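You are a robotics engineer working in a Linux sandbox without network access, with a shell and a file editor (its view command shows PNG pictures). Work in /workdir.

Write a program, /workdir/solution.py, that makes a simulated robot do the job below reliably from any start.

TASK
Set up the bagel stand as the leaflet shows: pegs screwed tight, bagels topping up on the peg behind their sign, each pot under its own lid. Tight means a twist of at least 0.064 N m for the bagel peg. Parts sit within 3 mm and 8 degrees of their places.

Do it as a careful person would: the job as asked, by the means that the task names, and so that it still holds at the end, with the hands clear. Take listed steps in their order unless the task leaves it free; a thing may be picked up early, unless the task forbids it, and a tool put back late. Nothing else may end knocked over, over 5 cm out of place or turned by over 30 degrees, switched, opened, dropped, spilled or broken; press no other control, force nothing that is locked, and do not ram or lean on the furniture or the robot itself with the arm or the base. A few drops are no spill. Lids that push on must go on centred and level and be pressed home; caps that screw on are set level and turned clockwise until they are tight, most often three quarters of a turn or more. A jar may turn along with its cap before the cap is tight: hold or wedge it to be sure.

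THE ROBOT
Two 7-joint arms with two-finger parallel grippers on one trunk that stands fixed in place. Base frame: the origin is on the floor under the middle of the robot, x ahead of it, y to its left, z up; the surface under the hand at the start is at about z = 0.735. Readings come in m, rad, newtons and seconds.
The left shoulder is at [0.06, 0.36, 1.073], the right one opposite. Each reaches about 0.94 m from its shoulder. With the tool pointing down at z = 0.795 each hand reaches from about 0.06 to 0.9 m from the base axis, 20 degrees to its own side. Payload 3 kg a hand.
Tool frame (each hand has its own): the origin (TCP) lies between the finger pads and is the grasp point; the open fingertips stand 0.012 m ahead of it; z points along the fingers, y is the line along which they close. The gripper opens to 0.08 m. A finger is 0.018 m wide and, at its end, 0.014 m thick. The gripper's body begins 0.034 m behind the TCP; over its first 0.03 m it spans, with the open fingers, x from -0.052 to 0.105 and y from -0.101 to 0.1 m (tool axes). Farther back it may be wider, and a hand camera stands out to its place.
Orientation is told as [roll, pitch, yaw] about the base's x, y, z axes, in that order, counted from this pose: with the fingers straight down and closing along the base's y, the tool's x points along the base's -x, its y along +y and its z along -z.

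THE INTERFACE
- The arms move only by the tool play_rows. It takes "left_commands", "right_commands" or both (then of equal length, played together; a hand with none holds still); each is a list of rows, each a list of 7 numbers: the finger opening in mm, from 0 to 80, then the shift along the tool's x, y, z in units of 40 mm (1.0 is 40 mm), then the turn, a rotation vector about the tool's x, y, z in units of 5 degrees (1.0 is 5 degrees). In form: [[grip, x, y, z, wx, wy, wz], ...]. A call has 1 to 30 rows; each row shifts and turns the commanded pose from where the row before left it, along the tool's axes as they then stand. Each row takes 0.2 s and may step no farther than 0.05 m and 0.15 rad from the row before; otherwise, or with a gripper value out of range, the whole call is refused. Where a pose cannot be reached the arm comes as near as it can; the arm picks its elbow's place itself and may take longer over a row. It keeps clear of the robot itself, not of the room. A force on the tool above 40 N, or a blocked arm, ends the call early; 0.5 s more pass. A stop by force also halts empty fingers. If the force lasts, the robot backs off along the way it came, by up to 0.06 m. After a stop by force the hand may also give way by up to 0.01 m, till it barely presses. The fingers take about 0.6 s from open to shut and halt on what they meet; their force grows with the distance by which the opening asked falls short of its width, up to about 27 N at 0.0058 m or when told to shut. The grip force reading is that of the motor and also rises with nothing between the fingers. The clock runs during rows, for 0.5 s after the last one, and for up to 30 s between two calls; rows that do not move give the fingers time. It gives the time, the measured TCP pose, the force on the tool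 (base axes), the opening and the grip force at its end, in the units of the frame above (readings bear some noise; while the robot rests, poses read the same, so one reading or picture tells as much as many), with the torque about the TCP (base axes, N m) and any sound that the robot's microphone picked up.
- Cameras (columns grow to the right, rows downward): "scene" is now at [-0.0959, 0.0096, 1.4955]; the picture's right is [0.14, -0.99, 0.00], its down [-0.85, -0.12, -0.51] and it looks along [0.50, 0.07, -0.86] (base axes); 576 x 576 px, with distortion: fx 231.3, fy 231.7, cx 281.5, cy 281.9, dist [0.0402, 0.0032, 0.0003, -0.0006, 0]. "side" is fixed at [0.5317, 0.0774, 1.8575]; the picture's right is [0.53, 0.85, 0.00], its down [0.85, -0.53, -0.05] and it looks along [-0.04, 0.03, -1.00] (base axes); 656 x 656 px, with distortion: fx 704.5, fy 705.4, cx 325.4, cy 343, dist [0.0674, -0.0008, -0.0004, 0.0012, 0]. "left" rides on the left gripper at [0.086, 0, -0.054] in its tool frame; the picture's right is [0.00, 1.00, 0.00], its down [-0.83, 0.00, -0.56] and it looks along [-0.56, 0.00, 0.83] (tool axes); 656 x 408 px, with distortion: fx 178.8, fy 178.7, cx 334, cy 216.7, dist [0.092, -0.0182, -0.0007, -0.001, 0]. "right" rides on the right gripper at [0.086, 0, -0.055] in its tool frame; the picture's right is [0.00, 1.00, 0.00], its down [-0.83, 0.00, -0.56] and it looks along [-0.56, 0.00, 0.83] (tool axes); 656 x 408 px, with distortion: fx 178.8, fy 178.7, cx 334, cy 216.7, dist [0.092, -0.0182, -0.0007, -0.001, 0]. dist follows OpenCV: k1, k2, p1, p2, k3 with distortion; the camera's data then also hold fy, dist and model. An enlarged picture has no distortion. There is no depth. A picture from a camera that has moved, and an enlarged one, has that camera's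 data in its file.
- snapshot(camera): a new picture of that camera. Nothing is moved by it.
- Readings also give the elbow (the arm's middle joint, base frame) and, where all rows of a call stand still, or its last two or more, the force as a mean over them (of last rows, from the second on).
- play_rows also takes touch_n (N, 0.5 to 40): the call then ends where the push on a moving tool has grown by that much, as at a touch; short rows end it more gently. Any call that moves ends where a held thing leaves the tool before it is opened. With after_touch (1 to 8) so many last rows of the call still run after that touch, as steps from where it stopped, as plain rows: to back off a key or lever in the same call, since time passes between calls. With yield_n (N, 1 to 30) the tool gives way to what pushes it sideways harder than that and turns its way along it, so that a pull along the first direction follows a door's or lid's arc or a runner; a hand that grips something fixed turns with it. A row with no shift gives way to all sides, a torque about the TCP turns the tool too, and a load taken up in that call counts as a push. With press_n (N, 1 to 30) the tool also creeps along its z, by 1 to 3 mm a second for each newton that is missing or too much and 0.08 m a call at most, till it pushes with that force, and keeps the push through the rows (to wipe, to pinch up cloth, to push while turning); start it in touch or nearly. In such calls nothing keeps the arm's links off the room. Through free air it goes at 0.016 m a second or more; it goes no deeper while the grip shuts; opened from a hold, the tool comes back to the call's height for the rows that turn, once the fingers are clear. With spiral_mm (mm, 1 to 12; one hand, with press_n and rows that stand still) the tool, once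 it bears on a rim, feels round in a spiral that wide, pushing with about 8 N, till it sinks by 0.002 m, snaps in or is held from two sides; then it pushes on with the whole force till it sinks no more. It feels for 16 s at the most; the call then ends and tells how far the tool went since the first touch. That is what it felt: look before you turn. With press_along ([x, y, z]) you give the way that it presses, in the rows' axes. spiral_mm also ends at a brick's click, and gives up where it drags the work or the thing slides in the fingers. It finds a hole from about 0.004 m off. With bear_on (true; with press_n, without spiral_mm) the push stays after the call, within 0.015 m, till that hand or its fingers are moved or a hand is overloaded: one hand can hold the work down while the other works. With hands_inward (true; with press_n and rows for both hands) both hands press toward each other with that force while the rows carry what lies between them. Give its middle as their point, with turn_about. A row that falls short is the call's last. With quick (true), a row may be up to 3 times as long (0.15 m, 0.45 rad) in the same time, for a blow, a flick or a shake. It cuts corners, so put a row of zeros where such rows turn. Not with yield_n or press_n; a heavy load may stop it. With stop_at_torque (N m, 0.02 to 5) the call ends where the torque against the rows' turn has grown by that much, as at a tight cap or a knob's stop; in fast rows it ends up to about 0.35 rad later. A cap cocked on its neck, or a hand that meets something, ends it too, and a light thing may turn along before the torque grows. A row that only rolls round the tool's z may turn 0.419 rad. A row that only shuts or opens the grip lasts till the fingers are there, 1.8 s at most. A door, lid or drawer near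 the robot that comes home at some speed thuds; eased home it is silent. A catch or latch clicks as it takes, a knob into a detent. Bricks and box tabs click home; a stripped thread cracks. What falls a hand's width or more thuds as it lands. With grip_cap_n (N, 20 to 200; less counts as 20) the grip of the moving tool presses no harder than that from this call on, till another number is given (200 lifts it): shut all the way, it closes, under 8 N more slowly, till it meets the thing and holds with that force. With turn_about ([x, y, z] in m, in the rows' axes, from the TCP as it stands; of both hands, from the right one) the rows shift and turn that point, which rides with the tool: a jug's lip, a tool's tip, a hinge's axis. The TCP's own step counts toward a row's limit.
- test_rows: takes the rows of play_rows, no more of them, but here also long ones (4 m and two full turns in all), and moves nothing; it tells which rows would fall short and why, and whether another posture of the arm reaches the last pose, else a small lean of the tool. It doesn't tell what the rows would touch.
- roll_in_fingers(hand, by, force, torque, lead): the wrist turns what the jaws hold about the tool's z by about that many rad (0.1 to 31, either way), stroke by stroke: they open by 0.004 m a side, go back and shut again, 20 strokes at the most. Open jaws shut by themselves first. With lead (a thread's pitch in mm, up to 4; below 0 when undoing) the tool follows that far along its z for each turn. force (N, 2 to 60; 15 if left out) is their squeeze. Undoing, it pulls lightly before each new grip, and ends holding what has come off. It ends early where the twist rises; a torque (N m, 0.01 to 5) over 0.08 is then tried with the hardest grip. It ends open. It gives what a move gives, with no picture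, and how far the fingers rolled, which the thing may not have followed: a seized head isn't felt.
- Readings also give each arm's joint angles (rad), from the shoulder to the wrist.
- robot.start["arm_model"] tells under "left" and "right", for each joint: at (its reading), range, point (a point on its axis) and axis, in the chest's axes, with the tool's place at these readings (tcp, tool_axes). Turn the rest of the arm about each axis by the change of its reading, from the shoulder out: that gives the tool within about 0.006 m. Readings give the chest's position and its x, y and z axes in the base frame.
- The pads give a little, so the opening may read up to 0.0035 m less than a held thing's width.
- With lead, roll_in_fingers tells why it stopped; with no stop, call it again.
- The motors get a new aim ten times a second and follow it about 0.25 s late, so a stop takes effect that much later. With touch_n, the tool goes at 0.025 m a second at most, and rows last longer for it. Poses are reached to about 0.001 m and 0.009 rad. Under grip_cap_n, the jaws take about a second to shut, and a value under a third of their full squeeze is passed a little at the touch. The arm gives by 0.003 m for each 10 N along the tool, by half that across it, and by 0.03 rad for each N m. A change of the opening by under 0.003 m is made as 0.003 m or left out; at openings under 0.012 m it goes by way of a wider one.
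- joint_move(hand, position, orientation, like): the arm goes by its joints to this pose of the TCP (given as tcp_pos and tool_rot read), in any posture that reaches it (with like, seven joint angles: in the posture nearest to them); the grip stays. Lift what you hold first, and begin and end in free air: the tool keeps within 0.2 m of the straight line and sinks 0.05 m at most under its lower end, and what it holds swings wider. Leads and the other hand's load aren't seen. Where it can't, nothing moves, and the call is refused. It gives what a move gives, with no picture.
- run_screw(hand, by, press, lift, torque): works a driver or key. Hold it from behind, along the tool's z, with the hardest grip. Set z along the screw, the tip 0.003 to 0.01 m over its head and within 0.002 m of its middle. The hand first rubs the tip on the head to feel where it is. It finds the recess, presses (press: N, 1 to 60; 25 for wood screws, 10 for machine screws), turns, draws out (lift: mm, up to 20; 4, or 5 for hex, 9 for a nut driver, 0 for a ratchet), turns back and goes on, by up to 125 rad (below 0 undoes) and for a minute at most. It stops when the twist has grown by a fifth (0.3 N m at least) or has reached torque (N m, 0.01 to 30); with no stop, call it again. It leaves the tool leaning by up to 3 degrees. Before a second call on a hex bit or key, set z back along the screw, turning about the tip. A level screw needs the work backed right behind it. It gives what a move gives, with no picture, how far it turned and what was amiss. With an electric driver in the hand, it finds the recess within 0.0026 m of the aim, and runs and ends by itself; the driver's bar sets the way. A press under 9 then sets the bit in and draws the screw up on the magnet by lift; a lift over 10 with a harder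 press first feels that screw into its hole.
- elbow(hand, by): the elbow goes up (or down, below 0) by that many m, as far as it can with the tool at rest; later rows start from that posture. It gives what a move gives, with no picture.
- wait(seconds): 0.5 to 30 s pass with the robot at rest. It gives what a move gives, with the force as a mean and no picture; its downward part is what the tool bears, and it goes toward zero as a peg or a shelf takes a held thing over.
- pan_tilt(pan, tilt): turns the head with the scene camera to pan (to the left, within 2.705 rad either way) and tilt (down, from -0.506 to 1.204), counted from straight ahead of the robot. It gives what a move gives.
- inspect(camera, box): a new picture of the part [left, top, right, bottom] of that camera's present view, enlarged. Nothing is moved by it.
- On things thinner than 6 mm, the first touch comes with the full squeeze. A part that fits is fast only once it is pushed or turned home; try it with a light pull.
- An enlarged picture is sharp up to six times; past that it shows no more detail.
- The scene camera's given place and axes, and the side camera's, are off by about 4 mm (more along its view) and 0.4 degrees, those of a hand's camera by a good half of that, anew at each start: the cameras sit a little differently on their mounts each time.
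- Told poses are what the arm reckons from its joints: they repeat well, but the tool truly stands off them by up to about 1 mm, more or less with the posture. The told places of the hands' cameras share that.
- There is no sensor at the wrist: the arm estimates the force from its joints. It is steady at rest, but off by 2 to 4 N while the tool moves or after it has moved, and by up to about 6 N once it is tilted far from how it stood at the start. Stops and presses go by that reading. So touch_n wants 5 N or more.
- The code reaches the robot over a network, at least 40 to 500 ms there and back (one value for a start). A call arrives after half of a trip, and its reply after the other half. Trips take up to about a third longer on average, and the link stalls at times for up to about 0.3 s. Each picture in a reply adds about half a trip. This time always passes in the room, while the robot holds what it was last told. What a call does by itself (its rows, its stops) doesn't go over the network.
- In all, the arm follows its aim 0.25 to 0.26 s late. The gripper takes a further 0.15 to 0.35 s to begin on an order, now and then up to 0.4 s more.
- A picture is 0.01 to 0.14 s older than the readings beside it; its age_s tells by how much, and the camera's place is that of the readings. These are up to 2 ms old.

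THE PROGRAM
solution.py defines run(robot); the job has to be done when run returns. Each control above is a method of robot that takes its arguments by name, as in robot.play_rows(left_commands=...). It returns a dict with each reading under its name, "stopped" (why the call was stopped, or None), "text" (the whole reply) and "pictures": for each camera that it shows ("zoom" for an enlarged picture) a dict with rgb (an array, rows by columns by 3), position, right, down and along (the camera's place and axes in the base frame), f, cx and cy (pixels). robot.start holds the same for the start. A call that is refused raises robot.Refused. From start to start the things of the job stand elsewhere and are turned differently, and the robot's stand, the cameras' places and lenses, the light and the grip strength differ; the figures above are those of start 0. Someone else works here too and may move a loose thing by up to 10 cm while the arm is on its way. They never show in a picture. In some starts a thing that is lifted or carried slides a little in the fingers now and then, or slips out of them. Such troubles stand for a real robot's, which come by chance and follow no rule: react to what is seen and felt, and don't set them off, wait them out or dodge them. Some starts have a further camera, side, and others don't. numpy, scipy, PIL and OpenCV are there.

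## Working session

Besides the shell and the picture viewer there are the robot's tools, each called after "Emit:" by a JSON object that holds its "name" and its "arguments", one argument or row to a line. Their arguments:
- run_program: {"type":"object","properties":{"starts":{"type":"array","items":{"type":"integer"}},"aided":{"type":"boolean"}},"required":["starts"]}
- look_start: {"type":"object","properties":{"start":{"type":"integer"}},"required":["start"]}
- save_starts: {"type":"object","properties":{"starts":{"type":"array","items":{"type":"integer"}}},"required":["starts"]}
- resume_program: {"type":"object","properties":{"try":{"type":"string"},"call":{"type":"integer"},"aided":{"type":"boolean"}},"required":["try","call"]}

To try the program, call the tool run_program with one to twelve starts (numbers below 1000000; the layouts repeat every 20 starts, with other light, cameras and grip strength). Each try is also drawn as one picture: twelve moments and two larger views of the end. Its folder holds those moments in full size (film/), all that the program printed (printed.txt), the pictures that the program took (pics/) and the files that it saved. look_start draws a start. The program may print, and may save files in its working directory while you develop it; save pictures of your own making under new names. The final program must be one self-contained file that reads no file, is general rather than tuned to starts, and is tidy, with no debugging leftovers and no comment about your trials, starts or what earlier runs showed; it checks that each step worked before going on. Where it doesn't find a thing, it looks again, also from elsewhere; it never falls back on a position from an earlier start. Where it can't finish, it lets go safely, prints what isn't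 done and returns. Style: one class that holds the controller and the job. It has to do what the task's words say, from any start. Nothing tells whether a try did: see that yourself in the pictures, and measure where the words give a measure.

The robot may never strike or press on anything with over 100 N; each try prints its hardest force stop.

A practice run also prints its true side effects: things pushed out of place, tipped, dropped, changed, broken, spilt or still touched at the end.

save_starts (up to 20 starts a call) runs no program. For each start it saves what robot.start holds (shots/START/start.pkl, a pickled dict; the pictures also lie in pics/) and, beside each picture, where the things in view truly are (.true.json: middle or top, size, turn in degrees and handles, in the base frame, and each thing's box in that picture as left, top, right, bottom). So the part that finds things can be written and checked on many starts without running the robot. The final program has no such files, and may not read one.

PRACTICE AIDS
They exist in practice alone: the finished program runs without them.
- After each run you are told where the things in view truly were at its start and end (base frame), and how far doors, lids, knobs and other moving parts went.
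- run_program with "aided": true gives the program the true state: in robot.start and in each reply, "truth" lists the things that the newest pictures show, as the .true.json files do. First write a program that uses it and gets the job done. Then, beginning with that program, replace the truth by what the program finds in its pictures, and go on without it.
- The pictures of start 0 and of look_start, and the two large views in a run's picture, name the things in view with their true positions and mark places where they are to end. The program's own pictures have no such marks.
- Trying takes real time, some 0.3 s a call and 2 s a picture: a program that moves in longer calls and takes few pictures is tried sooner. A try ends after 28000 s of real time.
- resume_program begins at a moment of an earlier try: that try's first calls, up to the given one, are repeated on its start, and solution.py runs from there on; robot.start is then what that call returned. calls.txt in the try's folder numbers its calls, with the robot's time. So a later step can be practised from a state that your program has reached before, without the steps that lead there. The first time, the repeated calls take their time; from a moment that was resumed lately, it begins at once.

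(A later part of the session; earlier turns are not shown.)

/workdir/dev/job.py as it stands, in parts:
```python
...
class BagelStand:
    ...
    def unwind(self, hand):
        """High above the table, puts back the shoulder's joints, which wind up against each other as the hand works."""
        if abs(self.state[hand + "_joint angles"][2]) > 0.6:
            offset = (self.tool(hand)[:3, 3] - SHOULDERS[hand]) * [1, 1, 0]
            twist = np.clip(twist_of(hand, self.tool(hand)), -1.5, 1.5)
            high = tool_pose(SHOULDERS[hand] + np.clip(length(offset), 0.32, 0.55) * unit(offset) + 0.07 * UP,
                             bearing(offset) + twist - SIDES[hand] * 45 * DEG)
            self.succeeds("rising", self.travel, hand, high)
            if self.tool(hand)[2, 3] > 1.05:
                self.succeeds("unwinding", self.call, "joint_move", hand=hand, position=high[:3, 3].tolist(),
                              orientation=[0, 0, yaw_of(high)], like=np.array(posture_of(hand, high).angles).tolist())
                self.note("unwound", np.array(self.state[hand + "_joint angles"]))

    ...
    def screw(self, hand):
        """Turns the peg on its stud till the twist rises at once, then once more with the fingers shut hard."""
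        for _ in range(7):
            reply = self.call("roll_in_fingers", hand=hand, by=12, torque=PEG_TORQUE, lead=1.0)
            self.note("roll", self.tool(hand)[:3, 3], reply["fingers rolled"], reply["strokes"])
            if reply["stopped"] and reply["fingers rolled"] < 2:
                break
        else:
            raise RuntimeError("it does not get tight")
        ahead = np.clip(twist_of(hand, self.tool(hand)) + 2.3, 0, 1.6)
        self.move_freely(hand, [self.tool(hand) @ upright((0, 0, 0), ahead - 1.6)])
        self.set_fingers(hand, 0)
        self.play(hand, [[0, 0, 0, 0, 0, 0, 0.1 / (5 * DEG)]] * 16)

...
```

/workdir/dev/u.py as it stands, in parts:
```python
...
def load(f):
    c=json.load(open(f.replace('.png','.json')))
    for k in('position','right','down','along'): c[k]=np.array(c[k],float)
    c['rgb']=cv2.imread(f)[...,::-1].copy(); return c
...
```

```bash
cd /workdir; python - <<'E'
import glob, cv2, json, numpy as np, re, io, contextlib
with contextlib.redirect_stdout(io.StringIO()):
    ns={}; exec(open("dev/m32.py").read(), ns)
rows=[]
for s,t in ns["D"].items():
    L=[l.split() for l in open(f"runs/032_start{s}/calls.txt")]
    rolls=[(float(L[i][1])-float(L[i-1][1])) for i in range(len(L)) if L[i][-1]=="roll_in_fingers"]
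    print(s,"roll calls (s):",[round(r) for r in rolls])
    v=list(map(float,t.split()))[3:]
    fs=sorted(glob.glob(f"runs/032_start{s}/pics/*zoom.json"), key=lambda f:int(re.findall(r"/(\d+)_",f)[-1]))[-42:]
    tiles=[]
    for k in range(3):
        x,y=v[9*k:9*k+2]; best=None
        for f in fs:
            c=json.load(open(f)); R=np.array([c["right"],c["down"],c["along"]])
            pts=np.array([(x/1e3+dx,y/1e3+dy,z) for dx,dy in((.03,0),(-.03,0),(0,.03),(0,-.03)) for z in(.772,.835)])
            q=(pts-c["position"])@R.T
            if (q[:,2]<.03).any(): continue
            p=c["f"]*q[:,:2]/q[:,2:]+[c["cx"],c["cy"]]
            if (p<0).any() or (p>[655,407]).any(): continue
            d=np.array([x/1e3,y/1e3,.81])-c["position"]; side=np.hypot(*d[:2])/np.linalg.norm(d)
            fing=(abs(p.mean(0)[0]-330)<110 and p.mean(0)[1]>220)
            sc=np.ptp(p,axis=0).max()*side*(.3 if fing else 1)
            if best is None or sc>best[0]: best=(sc,f,p,R)
        if best is None: tiles.append(np.zeros((200,200,3),np.uint8)); continue
        im=cv2.imread(best[1].replace(".json",".png")); m=best[2].mean(0); h=np.ptp(best[2],axis=0).max()*.6
        up=best[2][1::2].mean(0)-best[2][::2].mean(0); a=np.degrees(np.arctan2(up[0],-up[1]))
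        M=cv2.getRotationMatrix2D(tuple(m),a,100/h); M[:,2]+=100-m
        tiles.append(cv2.warpAffine(im,M,(200,200),flags=cv2.INTER_CUBIC))
    im=np.hstack(tiles); cv2.putText(im,str(s),(4,18),0,0.6,(0,255,255),2); rows.append(im)
cv2.imwrite("v/stacks32.png",np.vstack([np.hstack(rows[i:i+2]) for i in range(0,12,2)]))
E
```

```text
168 roll calls (s): [49, 44, 13, 49, 38, 12, 50, 44, 12]
169 roll calls (s): [47, 35, 12, 47, 36, 12, 48, 35, 12]
170 roll calls (s): [39, 43, 11, 48, 42, 12, 40, 35, 11]
171 roll calls (s): [48, 38, 14, 41, 44, 12, 40, 43, 12]
172 roll calls (s): [40, 44, 12, 50, 37, 12, 41, 44, 12]
173 roll calls (s): [40, 44, 12, 50, 36, 12, 49, 37, 12]
174 roll calls (s): [47, 35, 11, 48, 35, 11, 48, 35, 12]
175 roll calls (s): [40, 43, 12, 49, 36, 12, 41, 43, 12]
176 roll calls (s): [40, 35, 12, 40, 44, 12, 40, 44, 12]
177 roll calls (s): [49, 36, 13, 40, 54, 14, 41, 44, 13]
178 roll calls (s): [48, 36, 12, 48, 37, 12, 40, 46, 12]
179 roll calls (s): [48, 44, 12, 48, 38, 12, 48, 44, 12]
```

View /workdir/v/stacks32.png

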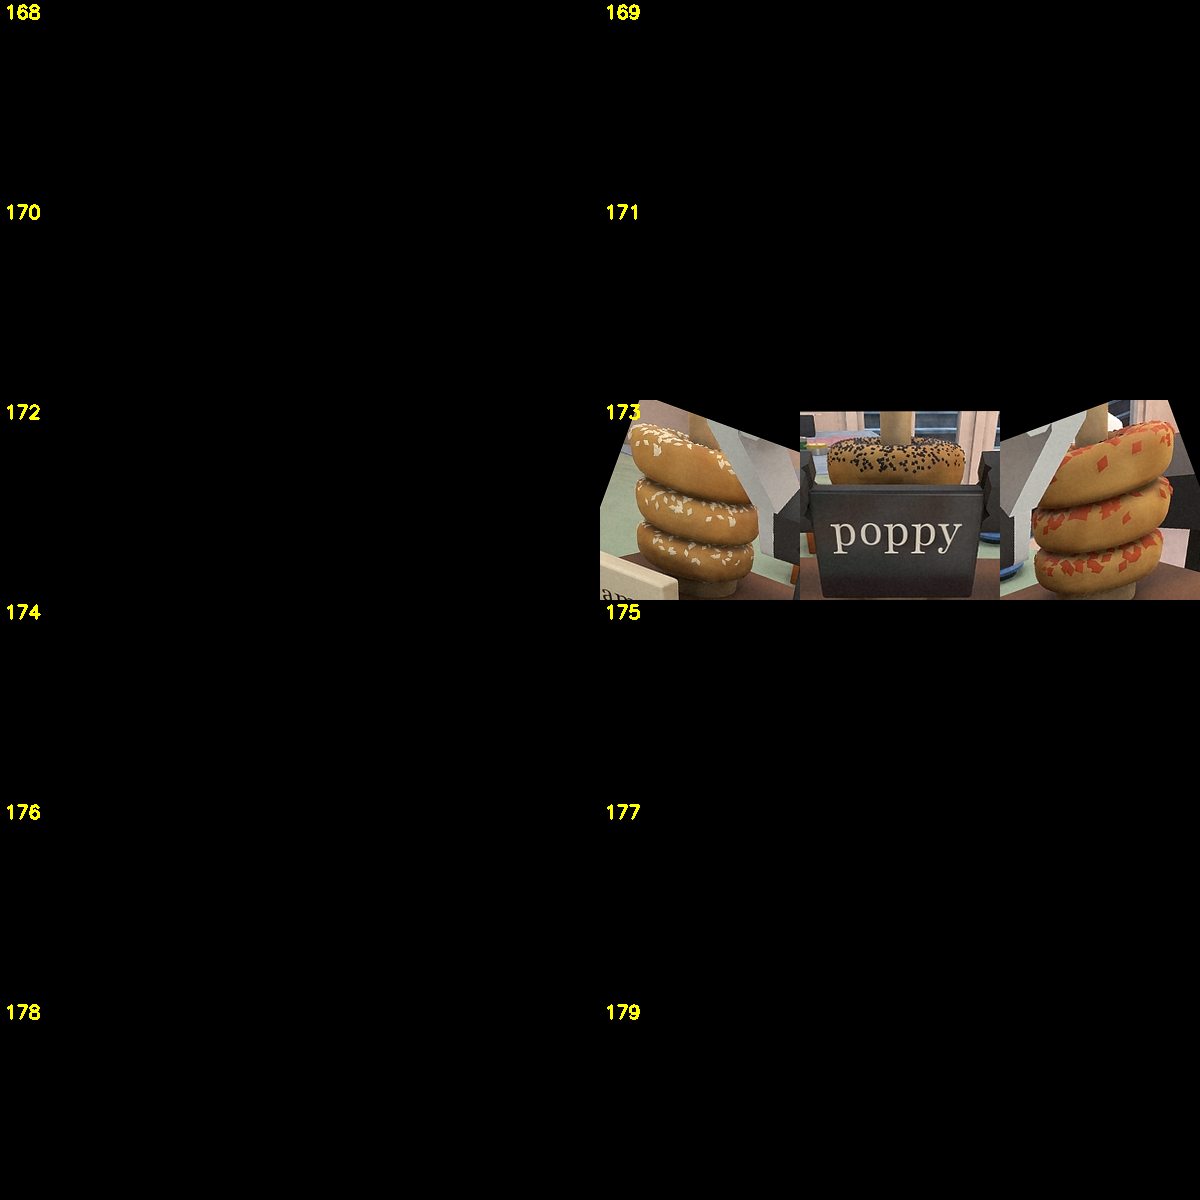

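```bash
cd /workdir; python - <<'E'
import glob, cv2, json, numpy as np, re, io, contextlib
with contextlib.redirect_stdout(io.StringIO()):
    ns={}; exec(open("dev/m32.py").read(), ns)
rows=[]
for s,t in ns["D"].items():
    v=list(map(float,t.split()))[3:]
    fs=sorted(glob.glob(f"runs/032_start{s}/pics/*zoom.json"), key=lambda f:int(re.findall(r"/(\d+)_",f)[-1]))[-44:]
    tiles=[]
    for k in range(3):
        x,y=np.array(v[9*k:9*k+2])/1e3; best=None
        for f in fs:
            c=json.load(open(f)); R=np.array([c["right"],c["down"],c["along"]])
            d=np.array(c["position"])[:2]-(x,y); u=d/np.linalg.norm(d); n=np.array([-u[1],u[0]])
            pts=np.array([(*((x,y)+.028*(np.cos(a)*u+np.sin(a)*n)),z) for a in np.linspace(-1.2,1.2,7) for z in(.787,.807,.827)])
            q=(pts-c["position"])@R.T
            if (q[:,2]<.03).any(): continue
            p=c["f"]*q[:,:2]/q[:,2:]+[c["cx"],c["cy"]]
            inside=((p>0)&(p<[655,407])).all(1)
            dd=np.array([x,y,.81])-c["position"]; side=np.hypot(*dd[:2])/np.linalg.norm(dd)
            fing=abs(p.mean(0)[0]-c["cx"])<.42*c["f"]
            sc=inside.reshape(7,3).mean(0).min()*side*(.25 if fing else 1)*min(np.ptp(p,axis=0).max(),170)
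            if sc>0 and (best is None or sc>best[0]): best=(sc,f,p)
        if best is None: tiles.append(np.zeros((200,200,3),np.uint8)); continue
        im=cv2.imread(best[1].replace(".json",".png")); m=best[2].mean(0); h=np.ptp(best[2],axis=0).max()*.75
        up=best[2][2::3].mean(0)-best[2][::3].mean(0); a=np.degrees(np.arctan2(up[0],-up[1]))
        M=cv2.getRotationMatrix2D(tuple(m),a,100/h); M[:,2]+=100-m
        tiles.append(cv2.warpAffine(im,M,(200,200),flags=cv2.INTER_CUBIC))
    im=np.hstack(tiles); cv2.putText(im,str(s),(4,18),0,0.6,(0,255,255),2); rows.append(im)
cv2.imwrite("v/stacks32b.png",np.vstack([np.hstack(rows[i:i+2]) for i in range(0,12,2)]))
E
```

```text
(no output)
```

View /workdir/v/stacks32b.png

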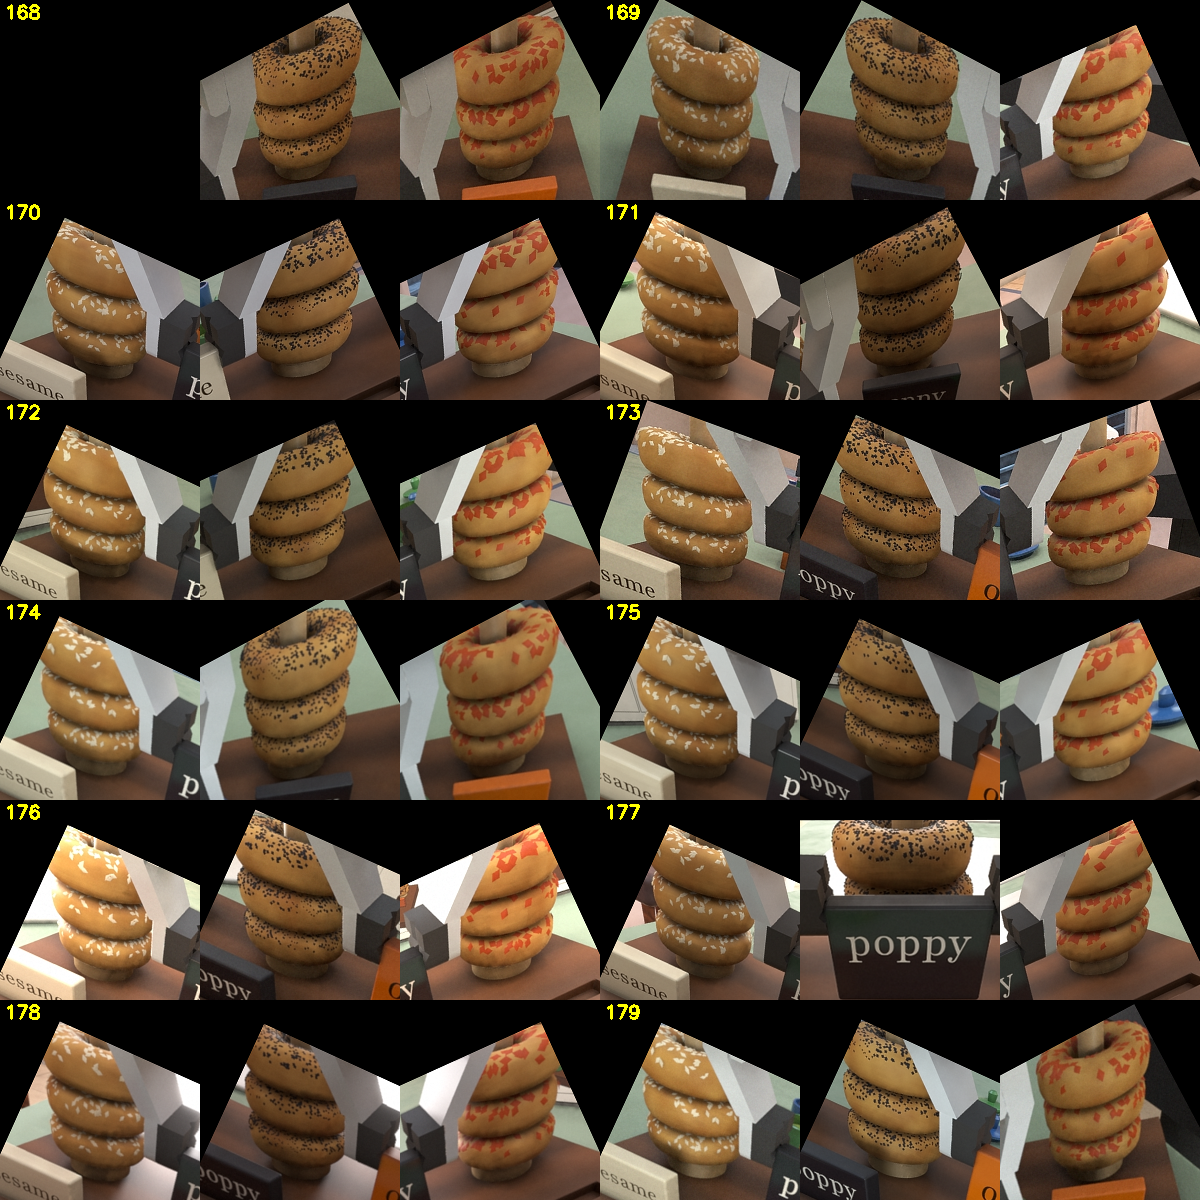

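```bash
cd /workdir; python - <<'E'
import glob, cv2, json, numpy as np, re
rows=[]
for s,(x,y) in ((168,(.515,.211)),(177,(.552,.330))):
    fs=sorted(glob.glob(f"runs/032_start{s}/pics/*zoom.json"), key=lambda f:int(re.findall(r"/(\d+)_",f)[-1]))
    tiles=[]
    for f in fs:
        n=int(re.findall(r"/(\d+)_",f)[-1]); c=json.load(open(f)); R=np.array([c["right"],c["down"],c["along"]])
        q=(np.array([x,y,.80])-c["position"])@R.T
        if n<125 or q[2]<.03 or np.linalg.norm(q)>.2: continue
        p=c["f"]*q[:2]/q[2]+[c["cx"],c["cy"]]
        if not(230<p[0]<430 and 60<p[1]<330): continue
        im=cv2.imread(f.replace(".json",".png")); h=c["f"]*.06/q[2]
        M=cv2.getRotationMatrix2D(tuple(p),180,90/h); M[:,2]+=90-p
        t=cv2.warpAffine(im,M,(180,180),flags=cv2.INTER_AREA); cv2.putText(t,f"{s}:{n}",(3,14),0,0.5,(0,255,255),1); tiles.append(t)
    print(s,len(tiles)); tiles=tiles[:24]; tiles+=[np.zeros((180,180,3),np.uint8)]*(-len(tiles)%8)
    rows+=[np.hstack(tiles[i:i+8]) for i in range(0,len(tiles),8)]
cv2.imwrite("v/two32.png",np.vstack(rows))
E
```

```text
168 12
177 11
```

View /workdir/v/two32.png

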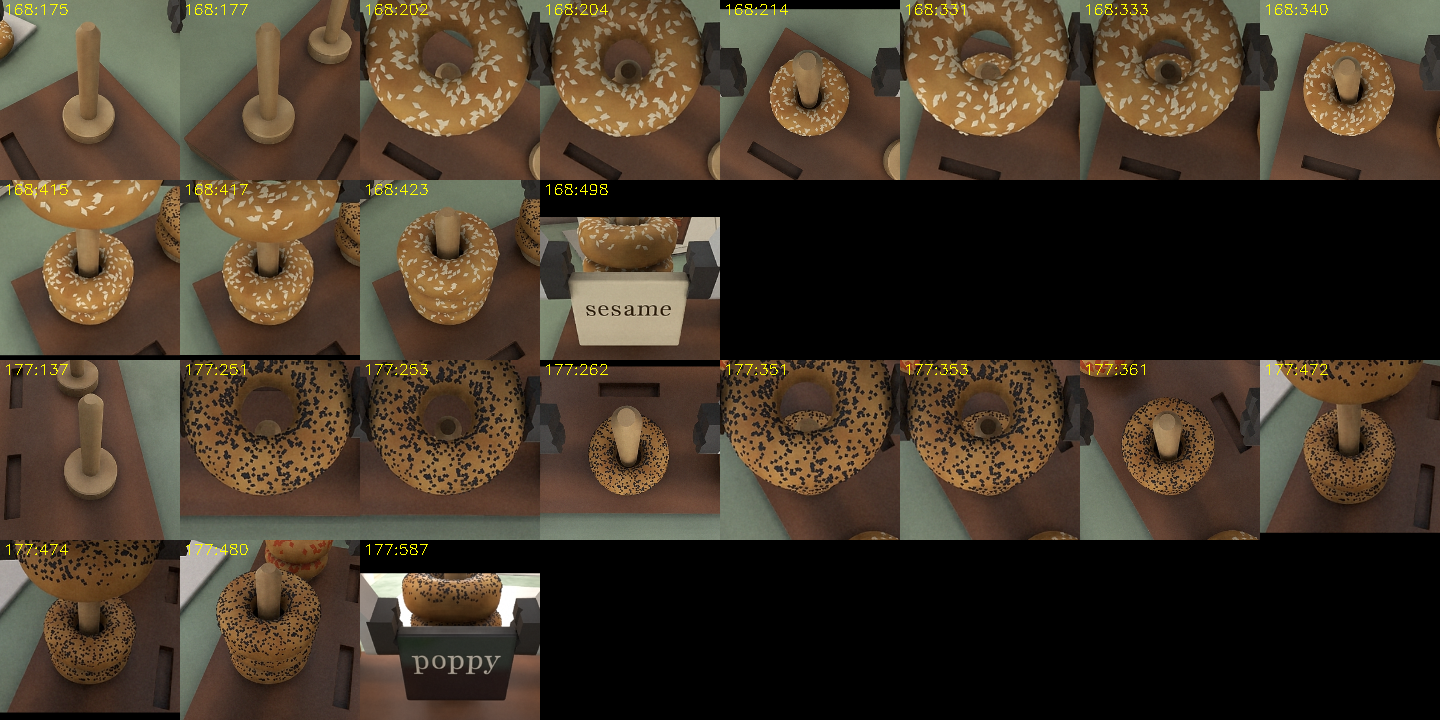

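```bash
cd /workdir; cmp solution.py runs/032_start179/solution.py && echo identical; grep -n -E "open\(|pickle|truth|import " solution.py
```

```text
identical
2:from functools import lru_cache
3:from types import SimpleNamespace as Record
5:import cv2
6:import numpy as np
7:from scipy.spatial import ConvexHull, cKDTree
8:from scipy.spatial.transform import Rotation
```

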